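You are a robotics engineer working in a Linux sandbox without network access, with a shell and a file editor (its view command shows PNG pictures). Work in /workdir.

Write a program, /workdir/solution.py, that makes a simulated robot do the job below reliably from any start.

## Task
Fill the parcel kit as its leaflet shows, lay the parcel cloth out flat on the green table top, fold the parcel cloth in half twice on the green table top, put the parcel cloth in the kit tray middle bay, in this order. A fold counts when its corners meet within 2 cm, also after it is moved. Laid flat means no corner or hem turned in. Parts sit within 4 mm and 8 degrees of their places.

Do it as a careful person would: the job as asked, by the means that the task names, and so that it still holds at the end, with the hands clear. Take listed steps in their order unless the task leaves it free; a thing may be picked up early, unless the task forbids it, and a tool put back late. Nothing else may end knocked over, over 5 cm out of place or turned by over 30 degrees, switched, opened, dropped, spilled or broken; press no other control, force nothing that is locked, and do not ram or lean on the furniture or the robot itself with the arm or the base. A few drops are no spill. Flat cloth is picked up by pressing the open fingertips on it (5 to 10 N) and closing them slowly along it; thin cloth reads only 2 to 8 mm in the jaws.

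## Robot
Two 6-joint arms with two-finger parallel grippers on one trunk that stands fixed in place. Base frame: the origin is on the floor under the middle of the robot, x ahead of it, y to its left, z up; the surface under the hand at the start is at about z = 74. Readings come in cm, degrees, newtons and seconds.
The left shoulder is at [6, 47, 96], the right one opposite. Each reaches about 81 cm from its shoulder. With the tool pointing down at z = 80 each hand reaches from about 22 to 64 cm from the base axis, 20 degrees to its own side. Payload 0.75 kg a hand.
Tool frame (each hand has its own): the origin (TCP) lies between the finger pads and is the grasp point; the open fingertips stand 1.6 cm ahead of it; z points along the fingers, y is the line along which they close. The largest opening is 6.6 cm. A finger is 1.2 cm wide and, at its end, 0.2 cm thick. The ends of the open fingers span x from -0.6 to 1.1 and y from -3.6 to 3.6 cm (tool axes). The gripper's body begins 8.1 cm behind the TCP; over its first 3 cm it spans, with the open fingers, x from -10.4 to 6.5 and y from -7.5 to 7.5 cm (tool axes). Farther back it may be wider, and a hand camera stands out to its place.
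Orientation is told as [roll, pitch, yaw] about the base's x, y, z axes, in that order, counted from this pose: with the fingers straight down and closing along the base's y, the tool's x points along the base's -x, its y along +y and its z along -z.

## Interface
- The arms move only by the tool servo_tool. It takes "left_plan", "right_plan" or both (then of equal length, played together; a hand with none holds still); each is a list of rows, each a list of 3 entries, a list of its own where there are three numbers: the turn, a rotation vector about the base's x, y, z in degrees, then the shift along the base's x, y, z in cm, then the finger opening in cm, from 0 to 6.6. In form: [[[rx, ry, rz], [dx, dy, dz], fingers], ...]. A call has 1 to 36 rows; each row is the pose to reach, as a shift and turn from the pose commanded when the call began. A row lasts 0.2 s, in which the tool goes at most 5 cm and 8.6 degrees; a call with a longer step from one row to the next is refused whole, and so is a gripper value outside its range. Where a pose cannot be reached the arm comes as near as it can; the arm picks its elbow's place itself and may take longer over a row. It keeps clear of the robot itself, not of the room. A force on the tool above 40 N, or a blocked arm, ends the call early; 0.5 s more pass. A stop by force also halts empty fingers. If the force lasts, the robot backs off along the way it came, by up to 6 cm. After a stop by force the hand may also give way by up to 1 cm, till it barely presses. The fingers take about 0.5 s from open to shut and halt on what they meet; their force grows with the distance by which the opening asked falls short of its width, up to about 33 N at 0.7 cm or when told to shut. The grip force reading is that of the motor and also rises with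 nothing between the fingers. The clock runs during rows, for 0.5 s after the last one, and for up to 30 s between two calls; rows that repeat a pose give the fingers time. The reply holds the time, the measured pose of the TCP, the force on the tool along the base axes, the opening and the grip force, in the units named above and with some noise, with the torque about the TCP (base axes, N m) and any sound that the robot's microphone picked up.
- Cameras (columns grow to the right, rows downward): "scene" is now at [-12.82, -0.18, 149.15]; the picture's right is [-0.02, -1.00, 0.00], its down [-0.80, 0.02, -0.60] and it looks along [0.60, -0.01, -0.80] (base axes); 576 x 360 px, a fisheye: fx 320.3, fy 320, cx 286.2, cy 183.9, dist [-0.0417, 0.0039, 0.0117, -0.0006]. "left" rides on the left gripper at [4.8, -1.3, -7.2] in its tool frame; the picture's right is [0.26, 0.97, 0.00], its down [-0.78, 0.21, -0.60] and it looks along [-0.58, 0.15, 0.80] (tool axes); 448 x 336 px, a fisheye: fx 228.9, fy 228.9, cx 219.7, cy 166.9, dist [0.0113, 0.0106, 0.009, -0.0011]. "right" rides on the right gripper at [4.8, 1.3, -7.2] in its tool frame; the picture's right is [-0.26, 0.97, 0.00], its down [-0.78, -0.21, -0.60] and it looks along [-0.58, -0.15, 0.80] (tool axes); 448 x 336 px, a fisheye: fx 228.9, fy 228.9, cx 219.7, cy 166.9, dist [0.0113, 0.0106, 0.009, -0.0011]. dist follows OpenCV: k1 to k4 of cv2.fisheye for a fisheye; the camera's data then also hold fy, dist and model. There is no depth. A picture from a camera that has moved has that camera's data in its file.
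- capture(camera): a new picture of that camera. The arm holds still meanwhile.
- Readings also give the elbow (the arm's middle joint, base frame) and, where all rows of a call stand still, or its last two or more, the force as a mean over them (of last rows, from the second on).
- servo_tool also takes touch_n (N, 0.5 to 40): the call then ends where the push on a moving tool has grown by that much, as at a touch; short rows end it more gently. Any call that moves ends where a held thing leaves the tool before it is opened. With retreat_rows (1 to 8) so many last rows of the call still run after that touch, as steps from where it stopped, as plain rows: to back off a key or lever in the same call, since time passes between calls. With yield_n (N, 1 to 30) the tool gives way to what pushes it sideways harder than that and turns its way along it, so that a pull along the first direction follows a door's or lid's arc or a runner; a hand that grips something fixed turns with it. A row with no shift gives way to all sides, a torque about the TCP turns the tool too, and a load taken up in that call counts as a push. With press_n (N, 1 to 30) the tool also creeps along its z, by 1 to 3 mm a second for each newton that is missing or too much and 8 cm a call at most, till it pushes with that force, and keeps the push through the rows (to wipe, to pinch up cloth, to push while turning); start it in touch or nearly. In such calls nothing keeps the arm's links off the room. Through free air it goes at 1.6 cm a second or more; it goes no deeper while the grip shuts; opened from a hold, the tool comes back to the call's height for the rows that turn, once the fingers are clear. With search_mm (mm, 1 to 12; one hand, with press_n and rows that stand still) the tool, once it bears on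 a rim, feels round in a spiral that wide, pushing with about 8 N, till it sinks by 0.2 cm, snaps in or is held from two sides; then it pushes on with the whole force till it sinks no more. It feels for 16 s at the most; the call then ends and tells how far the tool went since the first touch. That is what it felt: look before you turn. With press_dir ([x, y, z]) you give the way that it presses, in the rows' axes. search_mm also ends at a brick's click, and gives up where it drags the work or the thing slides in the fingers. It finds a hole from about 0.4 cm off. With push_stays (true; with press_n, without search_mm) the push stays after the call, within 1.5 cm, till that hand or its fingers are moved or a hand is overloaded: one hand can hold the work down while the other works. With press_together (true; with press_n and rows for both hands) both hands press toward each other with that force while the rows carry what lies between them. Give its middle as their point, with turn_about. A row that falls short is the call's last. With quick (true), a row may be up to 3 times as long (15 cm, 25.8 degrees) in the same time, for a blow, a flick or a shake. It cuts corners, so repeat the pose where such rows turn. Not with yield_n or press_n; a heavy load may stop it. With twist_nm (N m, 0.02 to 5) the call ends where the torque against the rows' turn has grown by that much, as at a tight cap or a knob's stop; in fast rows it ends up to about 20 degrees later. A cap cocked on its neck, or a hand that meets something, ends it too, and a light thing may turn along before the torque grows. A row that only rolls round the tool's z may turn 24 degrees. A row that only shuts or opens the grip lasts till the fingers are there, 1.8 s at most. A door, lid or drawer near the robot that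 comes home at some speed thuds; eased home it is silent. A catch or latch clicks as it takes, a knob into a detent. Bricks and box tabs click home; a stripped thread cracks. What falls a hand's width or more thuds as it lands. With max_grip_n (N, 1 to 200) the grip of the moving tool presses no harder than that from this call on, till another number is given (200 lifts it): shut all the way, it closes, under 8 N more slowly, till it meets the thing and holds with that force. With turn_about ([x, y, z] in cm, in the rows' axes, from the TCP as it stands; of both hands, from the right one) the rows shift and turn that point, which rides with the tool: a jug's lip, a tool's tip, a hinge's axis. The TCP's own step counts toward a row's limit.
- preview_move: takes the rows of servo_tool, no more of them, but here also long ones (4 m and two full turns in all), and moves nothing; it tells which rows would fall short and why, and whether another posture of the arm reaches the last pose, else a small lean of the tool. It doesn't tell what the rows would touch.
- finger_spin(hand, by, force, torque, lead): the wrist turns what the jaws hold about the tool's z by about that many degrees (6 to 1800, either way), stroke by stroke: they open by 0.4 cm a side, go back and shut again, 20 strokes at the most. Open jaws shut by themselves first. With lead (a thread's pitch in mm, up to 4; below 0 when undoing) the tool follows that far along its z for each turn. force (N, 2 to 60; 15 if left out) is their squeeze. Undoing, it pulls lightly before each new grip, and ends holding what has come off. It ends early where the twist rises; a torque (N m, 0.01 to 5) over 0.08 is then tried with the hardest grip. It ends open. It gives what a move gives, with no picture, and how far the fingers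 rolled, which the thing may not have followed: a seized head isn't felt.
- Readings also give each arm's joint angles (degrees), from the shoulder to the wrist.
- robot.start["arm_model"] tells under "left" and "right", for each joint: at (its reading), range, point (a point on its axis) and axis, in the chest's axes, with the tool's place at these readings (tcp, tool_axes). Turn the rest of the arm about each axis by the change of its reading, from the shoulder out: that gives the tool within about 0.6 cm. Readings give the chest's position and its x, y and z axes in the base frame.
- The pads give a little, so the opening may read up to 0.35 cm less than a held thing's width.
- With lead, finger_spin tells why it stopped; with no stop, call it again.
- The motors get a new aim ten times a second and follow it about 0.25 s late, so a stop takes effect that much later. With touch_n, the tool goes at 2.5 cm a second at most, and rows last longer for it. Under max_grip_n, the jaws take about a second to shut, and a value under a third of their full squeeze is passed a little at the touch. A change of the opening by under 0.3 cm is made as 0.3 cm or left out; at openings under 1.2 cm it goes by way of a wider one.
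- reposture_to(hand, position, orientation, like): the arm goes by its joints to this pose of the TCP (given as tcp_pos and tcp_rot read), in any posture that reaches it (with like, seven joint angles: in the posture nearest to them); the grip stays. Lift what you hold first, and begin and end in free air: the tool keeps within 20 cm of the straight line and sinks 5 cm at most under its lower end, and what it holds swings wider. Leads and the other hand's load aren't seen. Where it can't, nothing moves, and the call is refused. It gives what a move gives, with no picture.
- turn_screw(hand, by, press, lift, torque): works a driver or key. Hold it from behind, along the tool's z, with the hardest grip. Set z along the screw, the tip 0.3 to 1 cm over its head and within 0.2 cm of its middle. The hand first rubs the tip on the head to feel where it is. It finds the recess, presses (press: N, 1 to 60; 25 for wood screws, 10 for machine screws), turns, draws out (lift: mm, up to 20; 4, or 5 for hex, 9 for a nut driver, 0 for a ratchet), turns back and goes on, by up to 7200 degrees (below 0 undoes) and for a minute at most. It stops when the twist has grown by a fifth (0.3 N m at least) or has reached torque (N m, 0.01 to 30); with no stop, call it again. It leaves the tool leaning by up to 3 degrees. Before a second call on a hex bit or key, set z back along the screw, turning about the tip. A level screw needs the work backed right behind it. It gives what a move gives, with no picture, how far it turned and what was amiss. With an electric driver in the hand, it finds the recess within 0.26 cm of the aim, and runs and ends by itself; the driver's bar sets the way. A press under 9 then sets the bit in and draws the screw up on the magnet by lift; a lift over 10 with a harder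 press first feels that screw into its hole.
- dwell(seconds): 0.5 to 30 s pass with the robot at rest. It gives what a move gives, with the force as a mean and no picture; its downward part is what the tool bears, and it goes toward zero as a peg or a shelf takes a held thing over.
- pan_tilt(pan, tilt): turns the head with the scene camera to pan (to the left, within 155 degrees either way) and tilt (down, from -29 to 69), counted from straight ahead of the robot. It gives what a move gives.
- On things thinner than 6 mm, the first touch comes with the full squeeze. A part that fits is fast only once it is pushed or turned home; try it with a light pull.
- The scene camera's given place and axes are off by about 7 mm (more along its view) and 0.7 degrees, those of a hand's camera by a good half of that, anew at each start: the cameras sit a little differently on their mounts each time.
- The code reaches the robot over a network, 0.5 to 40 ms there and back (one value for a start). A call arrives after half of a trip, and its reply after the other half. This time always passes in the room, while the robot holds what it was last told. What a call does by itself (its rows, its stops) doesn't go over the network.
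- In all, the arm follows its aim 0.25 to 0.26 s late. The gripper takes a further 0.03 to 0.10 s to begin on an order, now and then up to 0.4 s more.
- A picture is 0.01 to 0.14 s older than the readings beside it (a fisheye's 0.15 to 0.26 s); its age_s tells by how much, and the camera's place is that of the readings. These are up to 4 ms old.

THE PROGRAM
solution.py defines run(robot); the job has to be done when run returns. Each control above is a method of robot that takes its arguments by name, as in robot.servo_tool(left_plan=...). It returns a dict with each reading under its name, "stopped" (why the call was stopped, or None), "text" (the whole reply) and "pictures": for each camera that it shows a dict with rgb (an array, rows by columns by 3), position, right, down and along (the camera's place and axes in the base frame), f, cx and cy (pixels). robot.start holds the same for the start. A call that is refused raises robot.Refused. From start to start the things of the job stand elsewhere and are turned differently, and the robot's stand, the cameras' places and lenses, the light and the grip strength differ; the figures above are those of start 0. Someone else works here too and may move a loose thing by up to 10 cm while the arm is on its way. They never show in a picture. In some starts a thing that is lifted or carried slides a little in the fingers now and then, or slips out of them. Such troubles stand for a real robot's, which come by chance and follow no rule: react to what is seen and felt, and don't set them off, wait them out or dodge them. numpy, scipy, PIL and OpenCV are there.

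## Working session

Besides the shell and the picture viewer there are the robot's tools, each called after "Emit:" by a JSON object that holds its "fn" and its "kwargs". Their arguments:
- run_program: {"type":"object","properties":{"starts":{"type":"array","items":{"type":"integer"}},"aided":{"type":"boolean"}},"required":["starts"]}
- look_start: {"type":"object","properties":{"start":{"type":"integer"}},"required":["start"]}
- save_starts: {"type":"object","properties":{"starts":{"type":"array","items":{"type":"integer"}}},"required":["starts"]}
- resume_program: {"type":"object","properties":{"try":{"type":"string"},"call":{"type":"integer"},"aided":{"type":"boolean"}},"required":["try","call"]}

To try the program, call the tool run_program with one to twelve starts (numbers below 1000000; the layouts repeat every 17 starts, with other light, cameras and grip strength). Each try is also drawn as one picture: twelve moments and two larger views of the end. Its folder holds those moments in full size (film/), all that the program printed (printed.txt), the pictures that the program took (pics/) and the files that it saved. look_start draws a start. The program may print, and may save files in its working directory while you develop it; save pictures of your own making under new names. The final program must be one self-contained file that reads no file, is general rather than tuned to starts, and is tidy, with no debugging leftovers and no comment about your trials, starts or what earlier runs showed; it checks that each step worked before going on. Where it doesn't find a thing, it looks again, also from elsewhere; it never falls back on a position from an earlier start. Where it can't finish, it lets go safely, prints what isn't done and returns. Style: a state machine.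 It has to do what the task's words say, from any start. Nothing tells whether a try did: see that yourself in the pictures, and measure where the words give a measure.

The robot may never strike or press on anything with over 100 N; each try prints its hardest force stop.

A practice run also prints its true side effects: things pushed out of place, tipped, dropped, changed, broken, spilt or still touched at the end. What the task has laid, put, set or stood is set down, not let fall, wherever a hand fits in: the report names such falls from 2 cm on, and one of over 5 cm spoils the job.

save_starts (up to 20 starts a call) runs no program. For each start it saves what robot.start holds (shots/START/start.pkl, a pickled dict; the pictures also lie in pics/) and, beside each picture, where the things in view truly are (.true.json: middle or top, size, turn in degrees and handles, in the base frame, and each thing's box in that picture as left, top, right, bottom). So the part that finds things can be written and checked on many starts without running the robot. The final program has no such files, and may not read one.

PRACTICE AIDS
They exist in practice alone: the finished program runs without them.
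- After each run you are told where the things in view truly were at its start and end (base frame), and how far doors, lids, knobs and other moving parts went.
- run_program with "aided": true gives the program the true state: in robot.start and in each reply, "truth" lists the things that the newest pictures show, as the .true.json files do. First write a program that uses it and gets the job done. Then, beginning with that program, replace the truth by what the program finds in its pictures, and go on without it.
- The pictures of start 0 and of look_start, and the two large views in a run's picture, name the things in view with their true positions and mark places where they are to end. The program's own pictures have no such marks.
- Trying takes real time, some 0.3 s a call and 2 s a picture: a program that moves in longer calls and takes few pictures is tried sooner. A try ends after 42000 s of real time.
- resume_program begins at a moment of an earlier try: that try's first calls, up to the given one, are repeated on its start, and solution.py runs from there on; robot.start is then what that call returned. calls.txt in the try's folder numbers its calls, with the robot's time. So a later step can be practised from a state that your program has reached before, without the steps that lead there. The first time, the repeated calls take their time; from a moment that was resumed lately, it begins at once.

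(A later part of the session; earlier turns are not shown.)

```bash
cd /workdir; cat dev/dbg.py; cat src/a_base.py
```

```text
import numpy as np, pickle, cv2, time, os
from PIL import Image
np.set_printoptions(suppress=True,linewidth=220,precision=2)
QUIET=[False]; ECHO=[False]; STATE={'t':0,'n':0}
def fmt(a):
    if isinstance(a,np.ndarray) and a.shape==(4,4):
        return 'P(%.2f %.2f %.2f|x %.1f|z %.3f %.3f %.3f)'%(*a[:3,3],np.degrees(np.arctan2(a[1,0],a[0,0])),*a[:3,2])
    if isinstance(a,(float,np.floating)): return '%.2f'%a
    if isinstance(a,(list,tuple)): return '('+' '.join(fmt(x) for x in a)+')'
    return str(a)
def log(*a):
    s='[%d %.0f] '%(STATE['n'],STATE['t'])+' '.join(fmt(x) for x in a)
    if ECHO[0]: print(s)
    elif not QUIET[0]:
        with open('log.txt','a') as f: f.write(s+'\n')
def keep(name,obj):
    if ECHO[0] or QUIET[0]: return
    os.makedirs('keep',exist_ok=True)
    pickle.dump(obj,open('keep/%s.pkl'%name,'wb'))
def overlay(view,items=(),z=1):
    im=view.rgb.copy(); im[view.hidden>0]=im[view.hidden>0]//2+np.uint8([0,0,50])
    im=cv2.resize(im,None,fx=z,fy=z,interpolation=cv2.INTER_CUBIC)
    for k,it in enumerate(items):
        P=it[0].edges(it[1],view.eye)[0] if isinstance(it,tuple) else np.reshape(it,(-1,3))
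        for u in (view.pixel(P)+.5)*z-.5: cv2.circle(im,(int(round(u[0])),int(round(u[1]))),1 if isinstance(it,tuple) else 2,[(0,255,255),(255,255,0),(255,0,255)][k%3],-1)
    return im
def snap(name,view,items=()):
    if ECHO[0] or QUIET[0]: return
    os.makedirs('dbg',exist_ok=True)
    im=view if isinstance(view,np.ndarray) else overlay(view,items,2)
    Image.fromarray(im).save('dbg/%04d_%s.jpg'%(STATE['n'],name.replace(' ','_')),quality=90)
def truth(thing):
    """the true entry nearest to a thing's supposed middle, as text"""
    try:
        T=thing.T;m=thing.middle if hasattr(thing.shape,'length') else T[:3,3]-T[:3,2]*thing.shape.half[2]
        t=min((t for t in STATE['truth'] if t['name']==thing.shape.name),key=lambda t:np.linalg.norm(t['centre']-m))
        return 'mine-true %s true %s yaw %s tilt %s'%((m-t['centre']).round(2),t['centre'],t.get('yaw'),t.get('tilt'))
    except Exception as e: return ''
def _shared(G): return {k:v for k,v in G.items() if k in ('TRAY','BLACK','PINK','REEL','BOTTLE','CANDLE','WAX','SEAL','LEAFLET')}
def checkpoint(job,state,G):
    if ECHO[0] or QUIET[0]: return
    ids={id(v):k for k,v in _shared(G).items()};ids[id(job.rig.robot)]='robot'
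    class P(pickle.Pickler):
        def persistent_id(s,o):
            if isinstance(o,type) and G.get(o.__name__) is o: return 'class '+o.__name__
            return ids.get(id(o))
        def reducer_override(s,o):
            if type(o).__name__=='View': return (object.__new__,(type(o),),dict(o.__dict__,maps=None))
            return NotImplemented
    os.makedirs('keep',exist_ok=True)
    P(open('keep/ck%04d.pkl'%STATE['n'],'wb'),2).dump((job,state,dict(STATE)))
def restore(path,robot,G):
    class U(pickle.Unpickler):
        def persistent_load(s,k): return robot if k=='robot' else G[k[6:]] if k.startswith('class ') else G[k]
    job,state,st=U(open(path,'rb')).load();STATE.update(st)
    import glob; fs=glob.glob(os.path.dirname(path)+'/view*.pkl')
    if fs: BIAS[0]=pickle.load(open(sorted(fs)[-1],'rb'))['bias']
    return job,state
def resumed(robot,G):
    """(job,state) if this run is a resume; dev/resume.json maps 'time' of the moment to a checkpoint"""
    import glob,json
    if robot.start.get('time',0)<1: return None
    best=None
    for d in open('/workdir/dev/resume.txt').read().split():
        for l in open(f'/workdir/runs/{d}/log.txt'):
            if ' CHECKPOINT ' in l:
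                w=l.split();k=w.index('CHECKPOINT');miss=abs(float(w[k+2])-robot.start['left_tcp_pos'][0])+abs(float(w[k+3])-robot.start['right_tcp_pos'][1])+abs(float(w[k+4])-robot.start['time'])/20
                if best is None or miss<=best[0]: best=(miss,f'/workdir/runs/{d}/keep/ck%04d.pkl'%int(w[k+1]))
    job,state=restore(best[1],robot,G);log('resumed',best)
    return job,state
def mark(job,state,G):
    log('STATE',state,'CHECKPOINT',STATE['n'],job.rig.left.fk(job.rig.left.q)[0,3],job.rig.right.fk(job.rig.right.q)[1,3],float(STATE['t']))
    checkpoint(job,state,G)
# ---- cloth
V={}; BIAS=[np.eye(4)]
def tc():
    return next((t for t in STATE.get('truth') or [] if t['name']=='parcel cloth'),None)
def own():
    t=tc(); return None if not t or 'own_corners' not in t else np.array(t['own_corners'])@BIAS[0][:3,:3].T+BIAS[0][:3,3]
def view(c,v,name='v'):
    if ECHO[0] or QUIET[0]: return
    name+='-'+(v.arm.name if v.arm else 'scene'); snap(name,v.rgb)
    if V.get('keep'): keep('view%04d_%s'%(STATE['n'],name),dict(rgb=v.rgb,lens=v.lens,frame=v.frame,hidden=v.hidden,reference=v.reference,arm=v.arm and v.arm.name,truth=STATE.get('truth') or [],tcps=[b.tcp for b in c.rig.arms],bias=BIAS[0],tray=c.rig.things[0].T,leaflet=c.rig.things[3].T))
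def status(name):
    C=own()
    if C is not None:
        D=np.linalg.norm(C[:,None]-C,axis=-1)
        log('TRUE',name,C.round(2).tolist(),'open',tc()['lies_open'],'top',tc()['top_z'],'d01 %.1f d32 %.1f d03 %.1f d12 %.1f max %.1f'%(D[0,1],D[3,2],D[0,3],D[1,2],D.max()))
def shots(c,name):
    if not V.get('shots'): return
    for a in [a for a in c.rig.arms if a.tcp[0,3]>18 and abs(a.tcp[1,3])<56][:2]+[None]*(name!='pinched'): view(c,c.rig.picture(a),name)
    status(name); log('widths',[a.width for a in c.rig.arms],[a.tcp[:3,3] for a in c.rig.arms])
def crease(c,across):
    C=own()
    if C is None: return ''
    out=[]
    for a,b in (c.rig.arms,c.rig.arms[::-1]):
        p,q=[x.tcp[:3,:3]@(.25,0,1.6)+x.tcp[:3,3] for x in (a,b)]; d=(C-p)@across; near=np.linalg.norm(C-p,axis=1)<np.linalg.norm(C-q,axis=1)
        out.append(d[near].round(2).tolist())
    return 'true offsets %s'%out
def outline(c,vs):
    status('look')
    if ECHO[0] or QUIET[0]: return
    o=c.outline; m=o.middle; H=27; st=H/195; g=np.arange(H,-H,-st)[:390]; P=np.stack(np.meshgrid(g+m[0],g+m[1],[74.15],indexing='ij'),-1)[:,:,0]; acc=0;w=0
    for v in vs:
        k=v.sees(P)*(1/np.linalg.norm(P-v.eye,axis=-1))**8; u=v.pixel(P).astype(np.float32); acc=acc+k[...,None]*cv2.remap(v.rgb,u[...,0],u[...,1],cv2.INTER_LINEAR); w=w+k
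    im=np.ascontiguousarray(np.uint8(acc/(w[...,None]+1e-40))); U=lambda p:(int(round((m[1]+H-p[1])/st)),int(round((m[0]+H-p[0])/st)))
    for p,s in zip(o.rim,o.sure): cv2.circle(im,U(p),0,(0,0,255) if s else (255,0,255))
    for k,p in enumerate(own() if own() is not None else []): cv2.circle(im,U(p),2,(255,0,0),-1); cv2.putText(im,str(k),U(p-(2,0,0)),0,.4,(255,0,0),1)
    for k in o.corners()[:6]:
        a=np.radians(k.inward); cv2.line(im,U(k.point),U(k.point+2.3*np.array([np.cos(a),np.sin(a),0])),(0,255,255),1); cv2.putText(im,'%d'%(100*k.score),U(k.point+(1,0,0)),0,.45,(255,255,0),1)
    cv2.putText(im,'%.0f %.0f'%tuple(m[:2]),(300,385),0,.45,(255,255,255),1); snap('top',im)
def behind(corner,folds,share):
    """the true verdict, where there is one"""
    C=own()
    if C is None or not V.get('true behind'): return share
    near=C[np.argsort(np.linalg.norm(C[:,:2]-corner[:2],axis=1))[:2*folds]]
    low=near[:,2].min()<75.6; log('true behind',low,near[:,2]); return float(low)
def quick(c,name,arm=None,corner=None):
    "perhaps one hand picture, and the true tips"
    if not V.get('quick'): return
    if arm: view(c,c.rig.picture(arm),name)
    C=own(); nm=np.linalg.norm
    if C is None: return
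    D=nm(C[:,None]-C,axis=-1); H=nm(C[:,None,:2]-C[:,:2],axis=-1); P=np.array([.25,0,1.6])
    near=[(a.name[0],k,t.round(1).tolist()) for a in c.rig.arms for k in range(4) for t in [a.tcp[:3,:3].T@(C[k]-a.tcp[:3,3])-P] if nm(t)<8 and a.width<3]
    log('XP',name,'spread %.1f (3d %.1f)'%(H.max(),D.max()),'rel',(C-np.r_[C[:,:2].mean(0),74]).round(1).tolist(),'mean',C.mean(0)[:2],*(['corner',corner[:2]] if corner is not None else []),*(['tool',near,[a.width for a in c.rig.arms]] if near else []))
    return H.max()
def scene(c,name):
    if V.get('quick'): view(c,c.rig.picture(),name); quick(c,name)
def trace(rig,name):
    C=own() if V.get('trace') and name=='servo_tool' and not (ECHO[0] or QUIET[0]) else None
    if C is not None:
        import json
        with open('trace.txt','a') as f: f.write(json.dumps([STATE['n'],C.round(2).tolist(),[(a.tcp[:3,:3]@(.25,0,1.6)+a.tcp[:3,3]).round(2).tolist()+[a.width] for a in rig.arms],tc()['lies_open']])+'\n')
RR=np.array([(-14.6,20.6),(14.6,20.6),(14.6,-20.6),(-14.6,-20.6)])
def errors(C):
    "how far each true corner lies inward of the best rectangle: (across, along)"
    best=None; C=C[:,:2]; norm=lambda a:np.linalg.norm(a,axis=-1)
    for M in (RR,RR*(1,-1)):
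        for drop in (None,0,1,2,3):
            k=[i for i in range(4) if i!=drop]; a=M[k]-M[k].mean(0); b=C[k]-C[k].mean(0)
            t=np.arctan2((a[:,0]*b[:,1]-a[:,1]*b[:,0]).sum(),(a*b).sum()); Q=np.array([[np.cos(t),-np.sin(t)],[np.sin(t),np.cos(t)]])
            d=((M-M[k].mean(0))@Q.T+C[k].mean(0)-C)@Q*np.sign(M); s=np.minimum(norm(d),1.2).sum()
            if best is None or s<best[0]: best=(s,d)
    return best[1]
def verdict(c,fault):
    C=own()
    if C is None or ECHO[0] or QUIET[0]: return fault
    if c.folds:
        log('XP verdict',c.folds,fault); quick(c,'looked')
        return None if V.get('go on') else fault
    e=errors(C); worst=np.linalg.norm(e,axis=1).max()
    log('XP verdict',0,fault,'| worst %.1f'%worst,e.round(1).tolist(),'z',(C[:,2]-74).round(1).tolist(),'open',tc()['lies_open'],c.remedies)
    if not fault and worst>1.5 and V.get('veto',0)>0: V['veto']-=1; return 'VETO'
    return fault
"""Fills the parcel kit, then lays out, folds and stows the parcel cloth.

The job is a state machine (see Job.STATES). Lengths are cm, angles degrees,
poses 4 x 4 matrices in the base frame.
"""
import copy
import itertools
import re
import sys; sys.path.insert(0, '/workdir/dev'); import dbg; from dbg import log, snap, keep  # DBG

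import cv2
import numpy as np
from scipy.optimize import least_squares
from scipy.special import expit

TABLE = 74.0
X, Y, Z = np.eye(3)
DOWN = np.diag([-1.0, 1.0, -1.0])
OPEN = 6.6
TIP = 1.6
PAD = np.array([0.25, 0.0, TIP])
VERBOSE = False  # DBG


class Retry(Exception):
    """A step did not work; its state may be entered again."""


# ---------------------------------------------------------------- geometry

def rot(vector):
    return cv2.Rodrigues(np.radians(np.asarray(vector, float)))[0]


def rotvec(R):
    axis = np.array([R[2, 1] - R[1, 2], R[0, 2] - R[2, 0], R[1, 0] - R[0, 1]]) / 2
    sine, cosine = np.linalg.norm(axis), (np.trace(R) - 1) / 2
    if sine < 1e-6 and cosine < 0:
        return np.degrees(cv2.Rodrigues(np.ascontiguousarray(R))[0].ravel())
    return axis / max(sine, 1e-12) * np.degrees(np.arctan2(sine, cosine))


def turn(axis, angle):
    """Rotation matrices about base axis 0, 1 or 2, for an angle or an array of angles."""
    a = np.radians(angle)
    i, j = (axis + 1) % 3, (axis + 2) % 3
    R = np.zeros(np.shape(a) + (3, 3))
    R[..., axis, axis] = 1
    R[..., i, i] = R[..., j, j] = np.cos(a)
    R[..., j, i] = np.sin(a)
    R[..., i, j] = -np.sin(a)
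    return R


def pose(p=(0, 0, 0), R=np.eye(3)):
    p = np.asarray(p, float)
    T = np.zeros(np.broadcast_shapes(p.shape[:-1], R.shape[:-2]) + (4, 4))
    T[..., :3, :3], T[..., :3, 3], T[..., 3, 3] = R, p, 1
    return T


def inv(T):
    return np.linalg.inv(T)


def pos(T):
    return T[..., :3, 3]


def apply(T, points):
    return np.asarray(points) @ np.swapaxes(T[..., :3, :3], -1, -2) + (
        pos(T) if T.ndim == 2 else pos(T)[..., None, :])


def shifted(T, by):
    return pose(pos(T) + by, T[..., :3, :3])


def norm(v):
    return np.linalg.norm(v, axis=-1)


def unit(v):
    return v / (norm(v)[..., None] + 1e-12)


def heading(v):
    return np.degrees(np.arctan2(v[..., 1], v[..., 0]))


def wrap(angle, period=360):
    return (angle + period / 2) % period - period / 2


def on_table(xy, height=0.0):
    xy = np.asarray(xy, float)[..., :2]
    return np.concatenate([xy, np.broadcast_to(TABLE + height, xy.shape[:-1])[..., None]], -1)


def tool(yaw, pitch=0.0, roll=0.0):
    """Tool orientation; a positive pitch raises the hand camera's side."""
    return turn(2, yaw) @ turn(1, pitch) @ turn(0, roll) @ DOWN


def swing(a, b):
    """The shortest rotation that takes direction a to direction b."""
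    axis = np.cross(a, b)
    return rot(unit(axis) * np.degrees(np.arctan2(norm(axis), a @ b)))


def mesh(*axes):
    return np.stack(np.meshgrid(*axes, indexing="ij"), -1).reshape(-1, len(axes))


def around(centre, radius, step):
    span = np.arange(-round(radius / step), round(radius / step) + 1) * step
    offsets = mesh(span, span)
    return np.asarray(centre)[:2] + offsets[norm(offsets) <= radius + 1e-6]


# ---------------------------------------------------------------- one arm

def finger_points(opening, depths):
    """Corners and mid-sides of both wedge-shaped fingers at these tool z."""
    points = []
    for z in depths:
        back = TIP - z
        low, high = max(-0.6 - 0.33 * back, -3.0), min(1.1 + 0.35 * back, 3.5)
        thick = min(0.2 + 0.42 * back, 3.8)
        points.append(mesh(np.linspace(low, high, 3 + int(back / 2)), opening / 2 + np.array([0, thick]), [z]))
    one = np.vstack(points)
    return one, one * [1, -1, 1]


def lowest_tip(poses, opening=0.0):
    return apply(poses, mesh((-0.6, 1.1), (-opening / 2, opening / 2), [TIP]))[..., 2].min(-1)


def backed(poses, distance):
    return poses @ pose(-distance * Z)


class Arm:
    """Kinematics, shape, calibration and servo state of one arm."""

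    BODY = np.array([[x, y, -9.2, 2.4] for x in (-1.3, 1.3) for y in (-5.6, -2.8, 0, 2.8, 5.6)]
                    + [[-8.6, 0, -11.3, 3.0], [-5.0, 0, -12.0, 1.8], [5.2, 0, -7.9, 2.0]]
                    + [[0, 0, z, 4.0] for z in (-13.5, -17.0, -20.5)])

    def __init__(self, name, start):
        model = start["arm_model"][name]
        points, at = np.array(model["point"]), np.array(model["at"])
        self.name = name
        self.sign = np.sign(model["axis"][0][2])
        self.shoulder = points[1] + start["chest position"]
        upper = points[3] - points[1]
        self.lengths = norm(np.array([upper, points[5] - points[3], model["tcp"] - points[5]]))
        outward = upper @ turn(2, self.sign * at[0])[:, 0]
        self.crank = np.degrees(np.arctan2(outward, upper[2])) - at[1]
        self.low, self.high = np.array(model["range"])[[0, 1, 3, 4, 5, 6]].T + [[3], [-3]]
        self.low[[0, 2, 3, 4]], self.high[[0, 2, 3]] = (-100, 21, -110, 13), (110, 160, 110)
        self.offsets = np.zeros(6)
        self.read(start)
        mount = inv(self.fk(self.q)) @ camera_pose(start["pictures"][name])
        self.mount = pose((4.83, 1.28 * np.sign(mount[1, 3]), -7.25), mount[:3, :3])
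        self.command = pose(np.array(start[name + "_tcp_pos"]) + 0.9 * Z, DOWN)
        self.grip = OPEN
        self.load = self.held = self.taken = self.sight = None
        self.verified = False
        self.leads = np.zeros(6)
        # Per joint: friction's dead band, sag per N m of weight, and what else it trails by just here.
        self.trail = np.array([[0.23, 0.43, 0.43, 0.14, 0.11, 0.38], [0, 0.14, 0.15, 0.9, 0.9, 0], [0] * 6])
        self.doubt = np.diag(np.r_[[0.3] * 6, 0.25 * self.trail[0], [0, 0.04, 0.04, 0.4, 0.4, 0.4], [0.1] * 6] ** 2)
        self.park = pose([24, 58 * np.sign(self.shoulder[1]), 106], tool(20 * np.sign(self.shoulder[1])))

    def read(self, reply):
        roll, pitch, yaw = reply[self.name + "_tcp_rot"]
        self.q = self.ik(pose(reply[self.name + "_tcp_pos"], tool(yaw, pitch, roll)))[0]
        self.width = reply[self.name + "_gripper_width"]
        self.force = np.array(reply[self.name + "_contact_force"])

    @property
    def joints(self):
        return self.q + self.offsets

    @property
    def tcp(self):
        return self.fk(self.joints)

    def chain(self, q):
        """Elbow, wrist and tool pose."""
        yaw = turn(2, self.sign * q[..., 0])
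        elbow = self.shoulder + self.lengths[0] * (yaw @ turn(1, q[..., 1] + self.crank))[..., 2]
        forearm = yaw @ turn(1, q[..., 1] + q[..., 2])
        wrist = elbow + self.lengths[1] * forearm[..., 2]
        R = forearm @ turn(2, self.sign * q[..., 3]) @ turn(1, q[..., 4]) @ turn(2, self.sign * q[..., 5])
        return elbow, wrist, pose(wrist + self.lengths[2] * R[..., 2], R)

    def fk(self, q):
        return self.chain(q)[2]

    def ik(self, T):
        """Joint angles, and how many degrees they keep from their limits (below 0: out of reach)."""
        upper, fore, hand = self.lengths
        wrist = pos(T) - hand * T[..., :3, 2] - self.shoulder
        cosine = (norm(wrist) ** 2 - upper ** 2 - fore ** 2) / (2 * upper * fore)
        bend = np.arccos(np.clip(cosine, -1, 1))
        lean = (np.arctan2(norm(wrist[..., :2]), wrist[..., 2])
                - np.arctan2(fore * np.sin(bend), upper + fore * np.cos(bend)))
        yaw, lean, bend = heading(wrist), np.degrees(lean), np.degrees(bend)
        M = np.swapaxes(turn(2, yaw) @ turn(1, lean + bend), -1, -2) @ T[..., :3, :3]
        q = np.stack([self.sign * yaw, lean - self.crank, bend + self.crank,
                      self.sign * heading(M[..., :, 2]),
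                      np.degrees(np.arccos(np.clip(M[..., 2, 2], -1, 1))),
                      self.sign * np.degrees(np.arctan2(M[..., 2, 1], -M[..., 2, 0]))], -1)
        return q, np.minimum(q - self.offsets - self.low, self.high + self.offsets - q).min(-1)

    def balls(self, T, opening):
        """Centres and radii of balls that cover the arm with its tool at T."""
        fingers = np.vstack(finger_points(opening, (TIP, 0.7, -0.3, -1.5, -3.0, -4.5, -6.0)))
        elbow, wrist, _ = self.chain(self.ik(T)[0])
        share = np.linspace(0, 1, 7)[:, None]
        links = [a[..., None, :] * (1 - share) + b[..., None, :] * share
                 for a, b in ((wrist, elbow), (elbow, (elbow + self.shoulder) / 2))]
        centres = np.concatenate([apply(T, np.vstack([fingers, self.BODY[:, :3]]))] + links, -2)
        return centres, np.r_[np.zeros(len(fingers)), self.BODY[:, 3], [4.0] * 14]

    def hand(self, T):
        """The balls that cover the open hand alone."""
        centres, radii = self.balls(T, OPEN)
        return centres[:-14], radii[:-14]

    def line(self, A, B, step=3.0):
        """Joint angles along the straight way from A to B, with gentle ends."""
        spin = rotvec(B[:3, :3] @ A[:3, :3].T)
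        shares = eased(max(norm(pos(B) - pos(A)) / step, norm(spin) / min(6.5, 4 * step)))
        return self.ik(np.array([pose(pos(A) + s * (pos(B) - pos(A)), rot(s * spin) @ A[:3, :3]) for s in shares]))[0]

    def sweep(self, a, b):
        """Joint angles along the straight way from joint angles a to b."""
        T = self.fk(np.linspace(a, b, 13))
        spins = [norm(rotvec(R)) for R in T[1:, :3, :3] @ T[:-1, :3, :3].swapaxes(1, 2)]
        rows = 12 * max(norm(np.diff(pos(T), axis=0)).max() / 3.8, max(spins) / 6.5)
        return a + eased(rows)[:, None] * (b - a)

    def weight(self, q):
        """The torque of the arm's weight on each joint."""
        elbow, wrist, T = self.chain(q)
        yaw = turn(2, self.sign * q[..., 0])
        forearm = yaw @ turn(1, q[..., 1] + q[..., 2])
        masses = (((self.shoulder + elbow) / 2, 0.8), ((elbow + wrist) / 2, 0.73), (wrist, 0.12),
                  (apply(T, [[-0.5, 0, -11]])[..., 0, :], 0.75))
        joints = ((yaw[..., 1], self.shoulder, 0), (yaw[..., 1], elbow, 1), (self.sign * forearm[..., 2], wrist, 3),
                  ((forearm @ turn(2, self.sign * q[..., 3]))[..., 1], wrist, 3), (self.sign * T[..., :3, 2], wrist, 3))
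        torques = [sum(-0.0981 * mass * np.cross(axis, centre - point)[..., 2] for centre, mass in masses[first:])
                   for axis, point, first in joints]
        return np.stack([0 * torques[0]] + torques, -1)

    def pressing(self, q, force):
        """The joint angles to aim at so that the tool, held up at q, presses straight down."""
        levers = np.degrees(self.fk(q + 0.01 * np.eye(6))[:, 2, 3] - self.fk(q)[2, 3])
        return q - force * levers * self.trail[1]

    def commands(self, path):
        """The poses to command for a path, leading each joint by what it trails."""
        moves = np.diff(np.vstack([self.joints, path]), axis=0)
        leads = np.sign(moves) * (np.abs(moves) > 0.012)
        for k in range(1, len(path)):
            if not moves[k].any():
                leads[k] = leads[k - 1]
        if np.abs(moves).sum(0).max() < 1:
            leads *= np.where(leads * self.leads < 0, 0.65, 1)
        self.leads = leads[-1]
        share = np.exp(-np.abs(moves).sum(0).max() / 40)
        kept = np.r_[np.ones(18), [share] * 6]
        self.trail[2] *= share
        self.doubt = self.doubt * np.outer(kept, kept) + (1 - share ** 2) * np.diag(
            np.r_[np.zeros(6), 0.15 * self.trail[0], np.zeros(6), [0.11] * 6] ** 2)
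        band, sag, rest = self.trail
        return self.fk(path - self.offsets + leads * band - sag * self.weight(path) - rest)

    def learn(self, moved):
        """Updates the supposed command and the trailing from where a free move came to rest."""
        q = self.ik(self.command)[0]
        slopes = [(self.ik(nudged(self.command, 0.01 * e))[0] - q) / 0.01 for e in np.eye(6)]
        factors = np.array([-np.sign(self.leads), self.weight(self.joints), np.ones(6)])
        H = np.hstack([np.array(slopes).T] + [np.diag(f) for f in factors])
        noise = np.diag(np.where((self.leads * moved > 0.03) & (np.abs(self.leads) == 1), 0.05, 1.5 * self.trail[0]) ** 2)
        miss = self.q - q - (factors * self.trail).sum(0)
        spread = H @ self.doubt @ H.T + noise
        log('learn', self.name, miss, 'band', self.trail[0], 'sag', self.trail[1], 'F', self.force) if VERBOSE else 0  # DBG
        if miss @ inv(spread) @ miss > 60:
            log('learn: outlier', self.name, miss)  # DBG
            self.command = self.fk(q + miss)
            self.distrust()
            return
        gain = self.doubt @ H.T @ inv(spread)
        self.command = nudged(self.command, gain[:6] @ miss)
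        self.trail += (gain[6:] @ miss).reshape(3, 6)
        self.trail[0] = np.clip(self.trail[0], 0.02, 1.0)
        self.doubt += np.diag([1e-5] * 6 + [1e-4] * 6 + [0] * 6 + [3e-4] * 6) - gain @ H @ self.doubt

    def resync(self):
        """After a stop the command is only known to be near the reading."""
        self.command = self.fk(self.q - self.trail[1] * self.weight(self.joints))
        self.distrust()

    def distrust(self):
        self.doubt[:6], self.doubt[:, :6] = 0, 0
        self.doubt[:6, :6] = np.diag([1.5] * 3 + [0.8] * 3) ** 2


def nudged(T, by):
    return pose(pos(T) + by[3:], T[:3, :3] @ rot(by[:3]))


def eased(rows):
    """Shares of a way that takes so many rows at full speed, slower at both ends."""
    steps = np.r_[0.45, np.ones(int(np.ceil(max(rows - 1.2, 0)))), 0.55, 0.2]
    return np.cumsum(steps) / steps.sum()


def camera_pose(picture):
    u, _, v = np.linalg.svd(np.array([picture["right"], picture["down"], picture["along"]], float).T)
    return pose(picture["position"], u @ v)
```

```bash
cd /workdir; cat src/d_rig.py
```

```text
# ---------------------------------------------------------------- the robot in its room

class Thing:
    """Something on the table or in a hand; T is None while its place is not known."""

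    def __init__(self, shape, T=None):
        self.shape, self.T, self.placed = shape, T, False
        self.handled = 0

    def distance(self, points):
        return self.shape.distance(apply(inv(self.T), points))

    @property
    def middle(self):
        return apply(self.T, self.shape.length / 2 * Z) if isinstance(self.shape, Part) else pos(self.T)

    @property
    def top(self):
        return TABLE + (27 if self.shape is LEAFLET else 10)

    @property
    def standing(self):
        return self.T[2, 2] > 0.9


class Rig:
    """Moves the arms clear of what is known to stand about, and takes pictures."""

    def __init__(self, robot):
        self.robot = robot
        self.arms = self.left, self.right = [Arm(name, robot.start) for name in ("left", "right")]
        self.things = []
        self.calibration = self.reference = None

    def other(self, arm):
        return self.left if arm is self.right else self.right

    def call(self, name, **arguments):
        try:
            reply = getattr(self.robot, name)(**arguments)
        except self.robot.Refused as refusal:
            raise Retry(f"{name} was refused: {refusal}")
        dbg.STATE['n'] += 1; dbg.STATE['t'] = reply.get('time', dbg.STATE['t']); dbg.STATE['truth'] = reply.get('truth') or dbg.STATE.get('truth')  # DBG
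        if reply.get('stopped'): log('stopped', reply['stopped'][:110])  # DBG
        if "left_tcp_pos" in reply:
            for arm in self.arms:
                arm.read(reply)
                if reply.get("stopped"):
                    arm.resync()
        dbg.trace(self, name)  # DBG
        return reply

    # ------------------------------------------------------------ moving

    def follow(self, paths, free=True, openings=None, cloth=None, **options):
        """Plays joint paths together, the fingers going evenly to any openings; free: nothing is to be touched.

        With cloth ("held" or "pressed") the move goes on after a finger has lost touch with it.
        """
        count = max(len(path) for path in paths.values()) + 1
        grips = {arm: np.full(count, arm.grip) for arm in paths}
        for arm, opening in (openings or {}).items():
            arm.grip = opening
            grips[arm] = np.interp(np.arange(count), (-1, count - 2), (arm.width, opening)).clip(0, OPEN)
        paths = {arm: np.vstack([path] + [path[-1]] * (count - len(path))) for arm, path in paths.items()}
        plans = {arm: arm.commands(path) for arm, path in paths.items()}
        starts, done, shortfalls = {arm: arm.joints for arm in paths}, 0, 0
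        while done < count:
            rows = {arm: self.rows(arm, poses[done:done + 36], grips[arm][done:]) for arm, poses in plans.items()}
            length = min(len(r) for r in rows.values())
            reply = self.call("servo_tool", **{arm.name + "_plan": r[:length] for arm, r in rows.items()}, **options)
            slip = cloth and re.search(r"row (\d+).*left the tool", reply["stopped"] or "")
            if slip:
                for arm in paths if cloth == "pressed" else ():
                    arm.command = arm.fk(arm.q)
                done += max(1, min(int(slip[1]), length - 1))
                continue
            if reply["stopped"]:
                return reply["stopped"]
            for arm, r in rows.items():
                spin, shift, _ = r[length - 1]
                arm.command = pose(pos(arm.command) + shift, rot(spin) @ arm.command[:3, :3])
            if any(norm(pos(arm.command) - pos(arm.fk(arm.q))) > 5 for arm in paths):
                for arm in paths:
                    arm.resync()
                shortfalls += 1
                log('short', done, length, count, [arm.tcp for arm in paths])  # DBG
                if not cloth or shortfalls > 8:
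                    return "the arm fell short"
                gaps = sum(norm(pos(poses[done:done + length]) - pos(arm.command)) for arm, poses in plans.items())
                length = min(gaps.argmin() + 2, count - done - 1)
            done += length
        for arm, path in paths.items():
            if free:
                arm.learn(path[-1] - (path[-4] if count > 3 else starts[arm]))
        return None

    @staticmethod
    def rows(arm, poses, grips):
        """Servo rows to as many of these poses as one call can take."""
        rows, last = [], np.zeros(6)
        for T, grip in zip(poses, grips):
            row = np.r_[rotvec(T[:3, :3] @ arm.command[:3, :3].T), pos(T) - pos(arm.command)]
            excess = max(norm(row[:3] - last[:3]) / 8.4, norm(row[3:] - last[3:]) / 4.9)
            if excess > 1 and rows:
                break
            last = row / max(excess, 1)
            rows.append([last[:3].tolist(), last[3:].tolist(), float(grip)])
        return rows

    def must(self, paths, **options):
        stopped = self.follow(paths, **options)
        if stopped:
            raise Retry(f"a move was stopped: {stopped}")

    def slide(self, arm, *poses, step=3.0, **options):
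        """Moves the tool straight through these poses."""
        self.must({arm: self.way(arm, poses, step)}, **options)

    @staticmethod
    def way(arm, poses, step):
        path = np.vstack([arm.line(A, B, step) for A, B in zip([arm.tcp, *poses], poses)])
        if np.abs(np.diff(np.vstack([arm.joints, path]), axis=0)).max() > 40:
            raise Retry(f"the {arm.name} arm cannot go that way")
        return path

    def glide(self, stops, step=2.0, force=0, **options):
        """Moves the tools in step with each other, each straight through its list of poses, pressing down with any force."""
        stops = {arm: [arm.tcp, *poses] for arm, poses in stops.items()}
        legs = {arm: [(A, pos(B) - pos(A), rotvec(B[:3, :3] @ A[:3, :3].T)) for A, B in zip(poses, poses[1:])]
                for arm, poses in stops.items()}
        rows = np.max([[max(norm(shift) / step, norm(spin) / 6, 1e-3) for _, shift, spin in own]
                       for own in legs.values()], 0)
        ends = np.r_[0, np.cumsum(rows)]
        moments = np.interp(eased(ends[-1]) * ends[-1], ends, np.arange(len(ends)))
        paths = {}
        for arm, own in legs.items():
            index = np.minimum(moments.astype(int), len(own) - 1)
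            poses = [pose(pos(own[k][0]) + s * own[k][1], rot(s * own[k][2]) @ own[k][0][:3, :3])
                     for k, s in zip(index, moments - index)]
            paths[arm] = arm.ik(np.array(poses))[0]
            if np.abs(np.diff(np.vstack([arm.joints, paths[arm]]), axis=0)).max() > 40:
                raise Retry(f"the {arm.name} arm cannot go that way")
            if force:
                paths[arm] = np.array([arm.pressing(q, force) for q in paths[arm]])
        self.must(paths, **options)

    def settle(self, arm, T, point=(0, 0, 0), within=0.06):
        """Corrects the last bit, until this point of the tool is over its place at T."""
        for _ in range(4):
            miss = apply(arm.tcp, point) - apply(T, point)
            log('settle', miss) if VERBOSE else 0  # DBG
            if norm(miss * (1, 1, 0.3)) < within:
                return
            self.must({arm: arm.ik(T)[0][None]})

    def fingers(self, openings, force=200, step=OPEN):
        """Opens or shuts the fingers by so many cm a row; tells whether nothing stopped them."""
        for attempt in range(3):
            count = int(np.ceil(max(abs(opening - arm.width) for arm, opening in openings.items()) / step))
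            plans = {}
            for arm, opening in openings.items():
                arm.grip = float(np.clip(opening, 0, OPEN))
                widths = np.r_[np.linspace(min(arm.width, OPEN), arm.grip, count + 1)[1:], arm.grip].clip(0)
                plans[arm.name + "_plan"] = [[[0, 0, 0], [0, 0, 0], width] for width in widths.tolist()]
            if not self.call("servo_tool", max_grip_n=force, **plans)["stopped"]:
                return attempt == 0
        raise Retry("the fingers keep being stopped")

    # ------------------------------------------------------------ keeping clear

    def clearance(self, arm, poses, opening=None, ignore=(), alone=False, loaded=False):
        """For each tool pose, the arm's least distance from the things, the stand and the other arm."""
        centres, radii = arm.balls(poses, max(arm.width, arm.grip) if opening is None else opening)
        allowance = 2.0 * (radii == 0)
        if loaded and arm.load:
            skin = arm.load.shape.skin
            centres = np.concatenate([centres, apply(poses @ arm.held, skin)], -2)
            radii, allowance = (np.r_[values, np.zeros(len(skin))] for values in (radii, allowance))
        above = (centres[..., 2] - radii - TABLE + allowance).min(-1)
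        gaps = box_distance(centres - np.mean(STAND, 0), (STAND[1] - STAND[0]) / 2)
        carried = [a.load for a in self.arms]
        for thing in self.things:
            if thing.T is not None and thing not in ignore and thing not in carried:
                near = centres[..., 2] - radii < thing.top + 4
                gaps[near] = np.minimum(gaps[near], thing.distance(centres[near]))
        least = np.minimum((gaps - radii).min(-1), above)
        other = self.other(arm)
        if not alone and norm(pos(other.tcp) - pos(other.park)) > 8:
            least = np.minimum(least, apart((centres, radii), other.balls(other.tcp, other.width)))
        return least

    def effort(self, arm, poses, starts, opening, ignore):
        """What it costs to bring the tool from starts to poses; infinite where it cannot."""
        (q, margin), (q_start, margin_start) = arm.ik(poses), arm.ik(starts)
        margin = np.minimum(margin, margin_start)
        able = (margin > 1) & (np.abs(q - q_start).max(-1) < 60)
        gaps = np.full(len(poses), np.inf)
        for share in (0,) if starts is poses else (0, 0.25, 1):
            if able.any():
                ways = shifted(poses[able], share * (pos(starts) - pos(poses))[able])
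                gaps[able] = np.minimum(gaps[able], self.clearance(arm, ways, opening, ignore, alone=True))
                able &= gaps > 0.05
        return np.where(able, 1.2 * np.maximum(0, 1.8 - gaps) ** 2 + np.maximum(0, 1 - margin / 10)
                        + np.abs(q[:, 5] - arm.joints[5]) / 250, np.inf)

    def route(self, arm, goal, ignore=()):
        """A joint path to the goal that keeps clear of everything."""
        here, end = arm.tcp, arm.ik(goal)[0]
        ends = self.clearance(arm, np.array([here, goal]), ignore=ignore, loaded=True)

        def raised(T, height):
            inward = np.arange(0, 13, 2)[:, None] * unit((arm.shoulder - pos(T)) * (1, 1, 0))
            poses = shifted(T, (max(0, height - T[2, 3]) * Z + inward) * (height > T[2, 3]))
            return poses[(arm.ik(poses)[1] > -1).argmax()]

        def ways():
            yield arm.sweep(arm.joints, end)
            middles = [None] + [arm.ik(pose(arm.shoulder + turn(2, yaw) @ (out, 0, up), tool(yaw)))[0]
                                for out, up in ((28, 8), (22, 14)) for yaw in
                                heading(pos(np.array([here, goal])) - arm.shoulder)]
            for middle, height in itertools.product(middles, (89, 94, 99, 104, 110)):
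                A, B = raised(here, height), raised(goal, height)
                stops, margins = arm.ik(np.array([A, B]))
                if margins.min() > -2:
                    stops = stops if middle is None else [stops[0], middle, stops[1]]
                    yield np.vstack([arm.line(here, A)] * int(A[2, 3] > here[2, 3])
                                    + [arm.sweep(a, b) for a, b in zip(stops, stops[1:])]
                                    + [arm.line(B, goal)] * int(B[2, 3] > goal[2, 3]))

        best = (-np.inf, None)
        for path in ways():
            fine = np.vstack([path, (path + np.vstack([arm.joints, path[:-1]])) / 2])
            poses = arm.fk(fine)
            wanted = np.minimum(3.0, np.min([gap + 0.12 * norm(pos(poses) - pos(T))
                                             for gap, T in zip(ends, (here, goal))], 0))
            spare = (self.clearance(arm, poses, ignore=ignore, loaded=True) - wanted).min()
            if spare > -0.3:
                return path
            best = max(best, (spare, path), key=lambda entry: entry[0])
        log('route: tight', best[0], ends, here, goal)  # DBG
        if best[0] < -1.5:
            raise Retry(f"no free way for the {arm.name} arm")
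        return best[1]

    def go(self, arm, goal, ignore=()):
        self.must({arm: self.route(arm, goal, ignore)})

    def go_all(self, goals):
        """Moves the arms to their goals, together where their ways keep apart."""
        if len(goals) == 2:
            try:
                paths = {arm: self.route(arm, goal) for arm, goal in goals.items()}
            except Retry:
                paths = None
            if paths:
                rows = np.arange(max(map(len, paths.values())))
                balls = [arm.balls(arm.fk(path[np.minimum(rows, len(path) - 1)]), OPEN) for arm, path in paths.items()]
                if apart(*balls).min() > 3:
                    return self.must(paths)
        for arm in sorted(goals, key=lambda a: -self.clearance(a, goals[a][None])[0]):
            self.go(arm, goals[arm])

    def rise(self, arm):
        """Lifts the tool out from among the things."""
        T = arm.tcp
        if T[2, 3] < 88:
            way = unit(Z - T[:3, 2]) * (90 - T[2, 3])
            self.follow({arm: self.way(arm, [shifted(T, way)], 2.0)})

    def park(self, *arms):
        self.go_all({arm: arm.park for arm in arms if norm(pos(arm.tcp) - pos(arm.park)) > 3})

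    # ------------------------------------------------------------ looking

    def picture(self, arm=None):
        """A view from this arm's camera, or from the head."""
        name = arm.name if arm else "scene"
        picture = self.call("capture", camera=name)["pictures"][name]
        if arm:
            view = View(picture, arm.tcp @ arm.mount, self.reference)
            view.arm, view.q = arm, arm.q
            view.hide_fingers(arm.tcp, arm.width)
            if arm.width > OPEN - 0.2:
                arm.sight = copy.copy(view)
                view.hidden = view.hidden.copy()
        else:
            self.calibration = self.calibration or Calibration(self.arms, camera_pose(picture))
            view = View(picture, self.calibration.scene, self.reference)
            self.reference = view.reference
        for seen in self.arms:
            if seen is not arm:
                centres, radii = seen.balls(seen.tcp, seen.width)
                view.hide_balls(centres, np.maximum(radii, 0.5))
        return view

    def viewpoint(self, arm, target, distance, yaws=range(-165, 181, 15), pitches=(15, 0, 30, -15, -30, -45),
                  rolls=(0,), points=None):
        """A tool pose from which the camera has the target, and most of the points, in the free part of its picture."""
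        angles = mesh(yaws, pitches, rolls)
        R = tool(*angles.T)
        poses = pose(target - R @ (distance * unit(np.array([-0.25, 0, 1])) + pos(arm.mount)), R)
        q, margin = arm.ik(poses)
        cost = (np.abs(q - arm.joints).max(1) / 90 + np.abs(angles[:, 1] - pitches[0]) / 30
                + 100 * (margin < 3) + 100 * (self.clearance(arm, poses, loaded=True) < 3))
        for k in np.flatnonzero(cost < 100) if points is not None else ():
            arm.sight.frame = poses[k] @ arm.mount
            cost[k] += 20 * (1 - arm.sight.sees(points).mean())
        return poses[cost.argmin()] if cost.min() < 100 else None


def apart(one, two):
    """The least gap between two sets of balls."""
    (a, ra), (b, rb) = one, two
    square = (a * a).sum(-1)[..., None] + (b * b).sum(-1)[..., None, :] - 2 * a @ np.swapaxes(b, -1, -2)
    return (np.sqrt(np.maximum(square, 0)) - ra[:, None] - rb).min((-1, -2))
```

```bash
cd /workdir/dev; cat t62.py; cat t61.py; python3 t62.py 025 "99 100 101 102 103 104 106 107 108 109 110" | cut -c1-260
```

```text
# second fold details
import sys,numpy as np,json,re
from t60 import rows
np.set_printoptions(suppress=True,linewidth=220,precision=1,floatmode='fixed',sign=' ')
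for s in sys.argv[2].split():
    d=f'/workdir/runs/{sys.argv[1]}_start{s}/'; R=rows(sys.argv[1],s); T={json.loads(l)[0]:json.loads(l) for l in open(d+'trace.txt')}
    if not any(r[0]=='before' for r in R): continue
    k=min(i for i,r in enumerate(R) if r[0]=='before'); G={}
    for r in R[k:]: G.setdefault(r[0],r)
    L=open(d+'log.txt').read(); n0=G['before'][1]
    C=G['before'][2]; ear=[i for i in range(4) if C[i,1]<C[:,1].mean()]; tail=[i for i in range(4) if i not in ear]; ear.sort(key=lambda i:C[i,0]); tail.sort(key=lambda i:C[i,0])
    ns=[n for n in sorted(T) if n>n0]; shut=next(n for n in ns if T[n][2][0][3]<2); P=np.array(T[shut][2][0]); C0=np.array(T[shut-1][1]); C1=np.array(T[shut][1])
    print('==',s,[r[2] for r in R[k:] if r[0]=='lift' and 'left' in r[2]])
    print('  pinch: pad-tip x',P[0]-C0[ear,0],'y',P[1]-C0[ear,1],'z0',C0[ear,2]-74,'tail moved',(C1-C0)[tail,1],'| tips-pad y',C1[ear,1]-P[1],'z',C1[ear,2]-74)
    if 'aim' in G and 'folded' in G:
        A=G['aim'][2]; cor=[float(x) for x in re.search(r'XP aim.*corner \[(.*?)\]',L)[1].split()]
        rel=max(n for n in ns if n<G['folded'][1] and T[n][2][0][3]<1.2); P=np.array(T[rel][2][0]); C2=np.array(T[rel][1]); F=G['folded'][2]; W=G['looked'][2]
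        print('  aim err',cor-A[tail[0],:2],'release pad-c0',P[:2]-C2[tail[0],:2],'tips-pad y',C2[ear,1]-P[1],'z',C2[ear,2]-74,'| opened',F[ear,1]-P[1],'wiped',W[ear,1]-P[1],'c0',W[tail[0],1]-P[1],'x',W[ear,0]-W[tail[0],0])
# tow stages: absolute x, z of the tips
import sys,numpy as np,json
from t60 import rows
for s in sys.argv[2].split():
    R=rows(sys.argv[1],s); k=max(i for i,r in enumerate(R) if r[0]=='s-before'); T={json.loads(l)[0]:json.loads(l) for l in open(f'/workdir/runs/{sys.argv[1]}_start{s}/trace.txt')}
    print('==',s,[r[2] for r in R[k:] if r[0]=='lift'])
    for name,n,C in R[k:]:
        if name in('lift','stowed'): continue
        t=T[max(m for m in T if m<=n)][2][1]
        print('  %-9s hand %5.1f %4.1f |'%(name,t[0],t[2]-74),'x',' '.join('%5.1f'%C[i,0] for i in (1,0,3,2)),'| z',' '.join('%4.1f'%C[i,2] for i in (1,0,3,2)),'| reach',' '.join('%4.1f'%np.hypot(C[i,0]-t[0],C[i,2]+74-t[2]) for i in (1,0,3,2)))
== 99 ['0 ((left 4.70 0.41) (right 4.70 0.27))']
  pinch: pad-tip x [ 2.1  1.4] y [ 3.6  3.7] z0 [ 0.1  0.1] tail moved [-0.7 -0.7] | tips-pad y [ 0.1  0.2] z [ 0.3  0.1]
  aim err [ 0.1 -0.1] release pad-c0 [ 2.1 -4.1] tips-pad y [ 0.0  0.1] z [ 1.7  1.4] | opened [ 4.5  3.1] wiped [ 4.4  3.7] c0 3.9300000000000006 x [-0.6  0.0]
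== 100 ['0 ((left 4.70 0.38) (right 4.70 0.90))']
  pinch: pad-tip x [ 2.8  2.0] y [ 4.1  3.9] z0 [ 0.5  0.1] tail moved [-1.1 -0.9] | tips-pad y [-0.5 -0.2] z [ 1.1  0.2]
  aim err [ 0.1  1.1] release pad-c0 [ 2.3 -2.7] tips-pad y [ 0.1 -0.2] z [ 2.8  1.7] | opened [ 4.8  2.8] wiped [ 5.5  3.4] c0 2.5299999999999994 x [-0.7 -0.7]
== 101 ['0 ((left 4.70 0.22) (right 4.70 0.40))', '1 ((left 5.10 0.94))', '2 ((left 5.50 0.49))']
  pinch: pad-tip x [ 2.2  1.4] y [ 3.8  3.6] z0 [ 0.2  0.1] tail moved [-0.6 -0.6] | tips-pad y [-0.0 -0.1] z [ 0.2  0.1]
  aim err [ 0.2  0.7] release pad-c0 [ 2.4 -3.2] tips-pad y [ 0.1 -1.7] z [ 2.3  1.2] | opened [ 5.5 -0.1] wiped [ 6.1  5.5] c0 2.920000000000001 x [ 1.5  1.3]
== 102 ['0 ((left 4.70 0.25) (right 4.70 1.05))']
  pinch: pad-tip x [ 2.3  1.2] y [ 4.2  3.8] z0 [ 0.2  0.1] tail moved [-0.4 -0.4] | tips-pad y [-0.4 -0.2] z [ 0.2  0.2]
  aim err [ 0.0  0.8] release pad-c0 [ 2.1 -2.6] tips-pad y [-0.1 -0.1] z [ 1.5  1.3] | opened [ 2.7  1.3] wiped [ 3.0  1.7] c0 2.5500000000000007 x [ 0.1  0.5]
== 103 ['0 ((left 4.70 0.26) (right 4.70 0.24))']
  pinch: pad-tip x [ 2.4  1.2] y [ 4.1  3.9] z0 [ 0.1  0.1] tail moved [-1.0 -0.9] | tips-pad y [-0.2 -0.1] z [ 0.1  0.2]
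  aim err [-0.1  0.4] release pad-c0 [ 2.5 -3.6] tips-pad y [-0.1 -0.1] z [ 1.7  1.6] | opened [ 6.2  1.7] wiped [ 6.1  3.7] c0 3.4100000000000006 x [-0.1  0.3]
== 104 ['0 ((left 4.70 0.37) (right 4.70 0.93))']
  pinch: pad-tip x [ 2.3  1.8] y [ 3.4  3.9] z0 [ 0.4  0.1] tail moved [-0.4 -0.4] | tips-pad y [-0.6 -0.5] z [ 1.4  0.3]
  aim err [ 0.2  0.9] release pad-c0 [ 2.3 -2.5] tips-pad y [-0.0 -0.0] z [ 2.1  1.5] | opened [ 3.7  1.6] wiped [ 3.7  2.8] c0 2.2399999999999998 x [-0.3 -0.2]
== 106 ['0 ((left 4.70 0.34) (right 4.70 0.40))']
  pinch: pad-tip x [ 2.0  1.7] y [ 4.0  3.8] z0 [ 0.4  0.2] tail moved [-0.5 -0.5] | tips-pad y [ 0.0  0.1] z [ 0.4  0.1]
  aim err [-0.1  0.1] release pad-c0 [ 1.8 -3.4] tips-pad y [ 0.1  0.2] z [ 1.8  1.3] | opened [ 4.2  2.8] wiped [ 4.9  4.1] c0 3.3999999999999995 x [ 0.1 -0.1]
== 107 ['0 ((left 4.70 0.42) (right 4.70 0.87))']
  pinch: pad-tip x [ 2.6  1.8] y [ 3.9  3.9] z0 [ 0.3  0.1] tail moved [-0.4 -0.3] | tips-pad y [-0.8 -0.2] z [ 0.5  0.1]
  aim err [-0.0  0.5] release pad-c0 [ 1.6 -4.6] tips-pad y [-0.8 -0.2] z [ 1.7  1.1] | opened [ 4.6  1.4] wiped [ 4.6  3.3] c0 4.4 x [-0.8 -0.8]
== 108 ['0 ((left 4.70 0.23) (right 4.70 0.36))', '1 ((left 5.10 0.26))']
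  pinch: pad-tip x [ 1.9  0.1] y [ 3.7  3.5] z0 [ 0.1  0.1] tail moved [-0.7 -0.5] | tips-pad y [ 0.0 -3.6] z [ 0.1  0.1]
  aim err [ 0.2  0.6] release pad-c0 [ 2.5 -3.2] tips-pad y [ 0.1 -7.2] z [ 1.5  1.1] | opened [ 4.2 -6.4] wiped [ 5.1 -6.6] c0 3.3000000000000003 x [  1.9  16.7]
== 109 ['0 ((left 4.70 0.44) (right 4.70 0.22))']
  pinch: pad-tip x [ 2.6  1.6] y [ 3.7  3.7] z0 [ 0.1  0.1] tail moved [-0.5 -0.4] | tips-pad y [-0.2  0.0] z [ 0.2  0.1]
  aim err [-3.5  2.9] release pad-c0 [-1.6 -1.5] tips-pad y [-0.1 -0.0] z [ 1.5  1.1] | opened [ 3.9  2.9] wiped [ 3.5  2.7] c0 1.1000000000000005 x [-4.6 -4.4]
== 110 ['0 ((left 4.70 0.36) (right 4.70 0.52))', '0 ((left 4.40 0.36) (right 4.40 0.18))', '0 ((left 4.40 0.26) (right 4.40 0.24))', '0 ((left 4.40 0.20) (right 4.40 0.18))', '0 ((left 4.40 0.28) (right 4.40 0.20))', '0 ((left 4.40 0.18) (right 4.40 0.18))']
  pinch: pad-tip x [ 2.5  1.8] y [ 3.8  4.0] z0 [ 0.5  0.5] tail moved [-0.5 -0.4] | tips-pad y [-0.6 -0.1] z [ 0.8  0.4]
```

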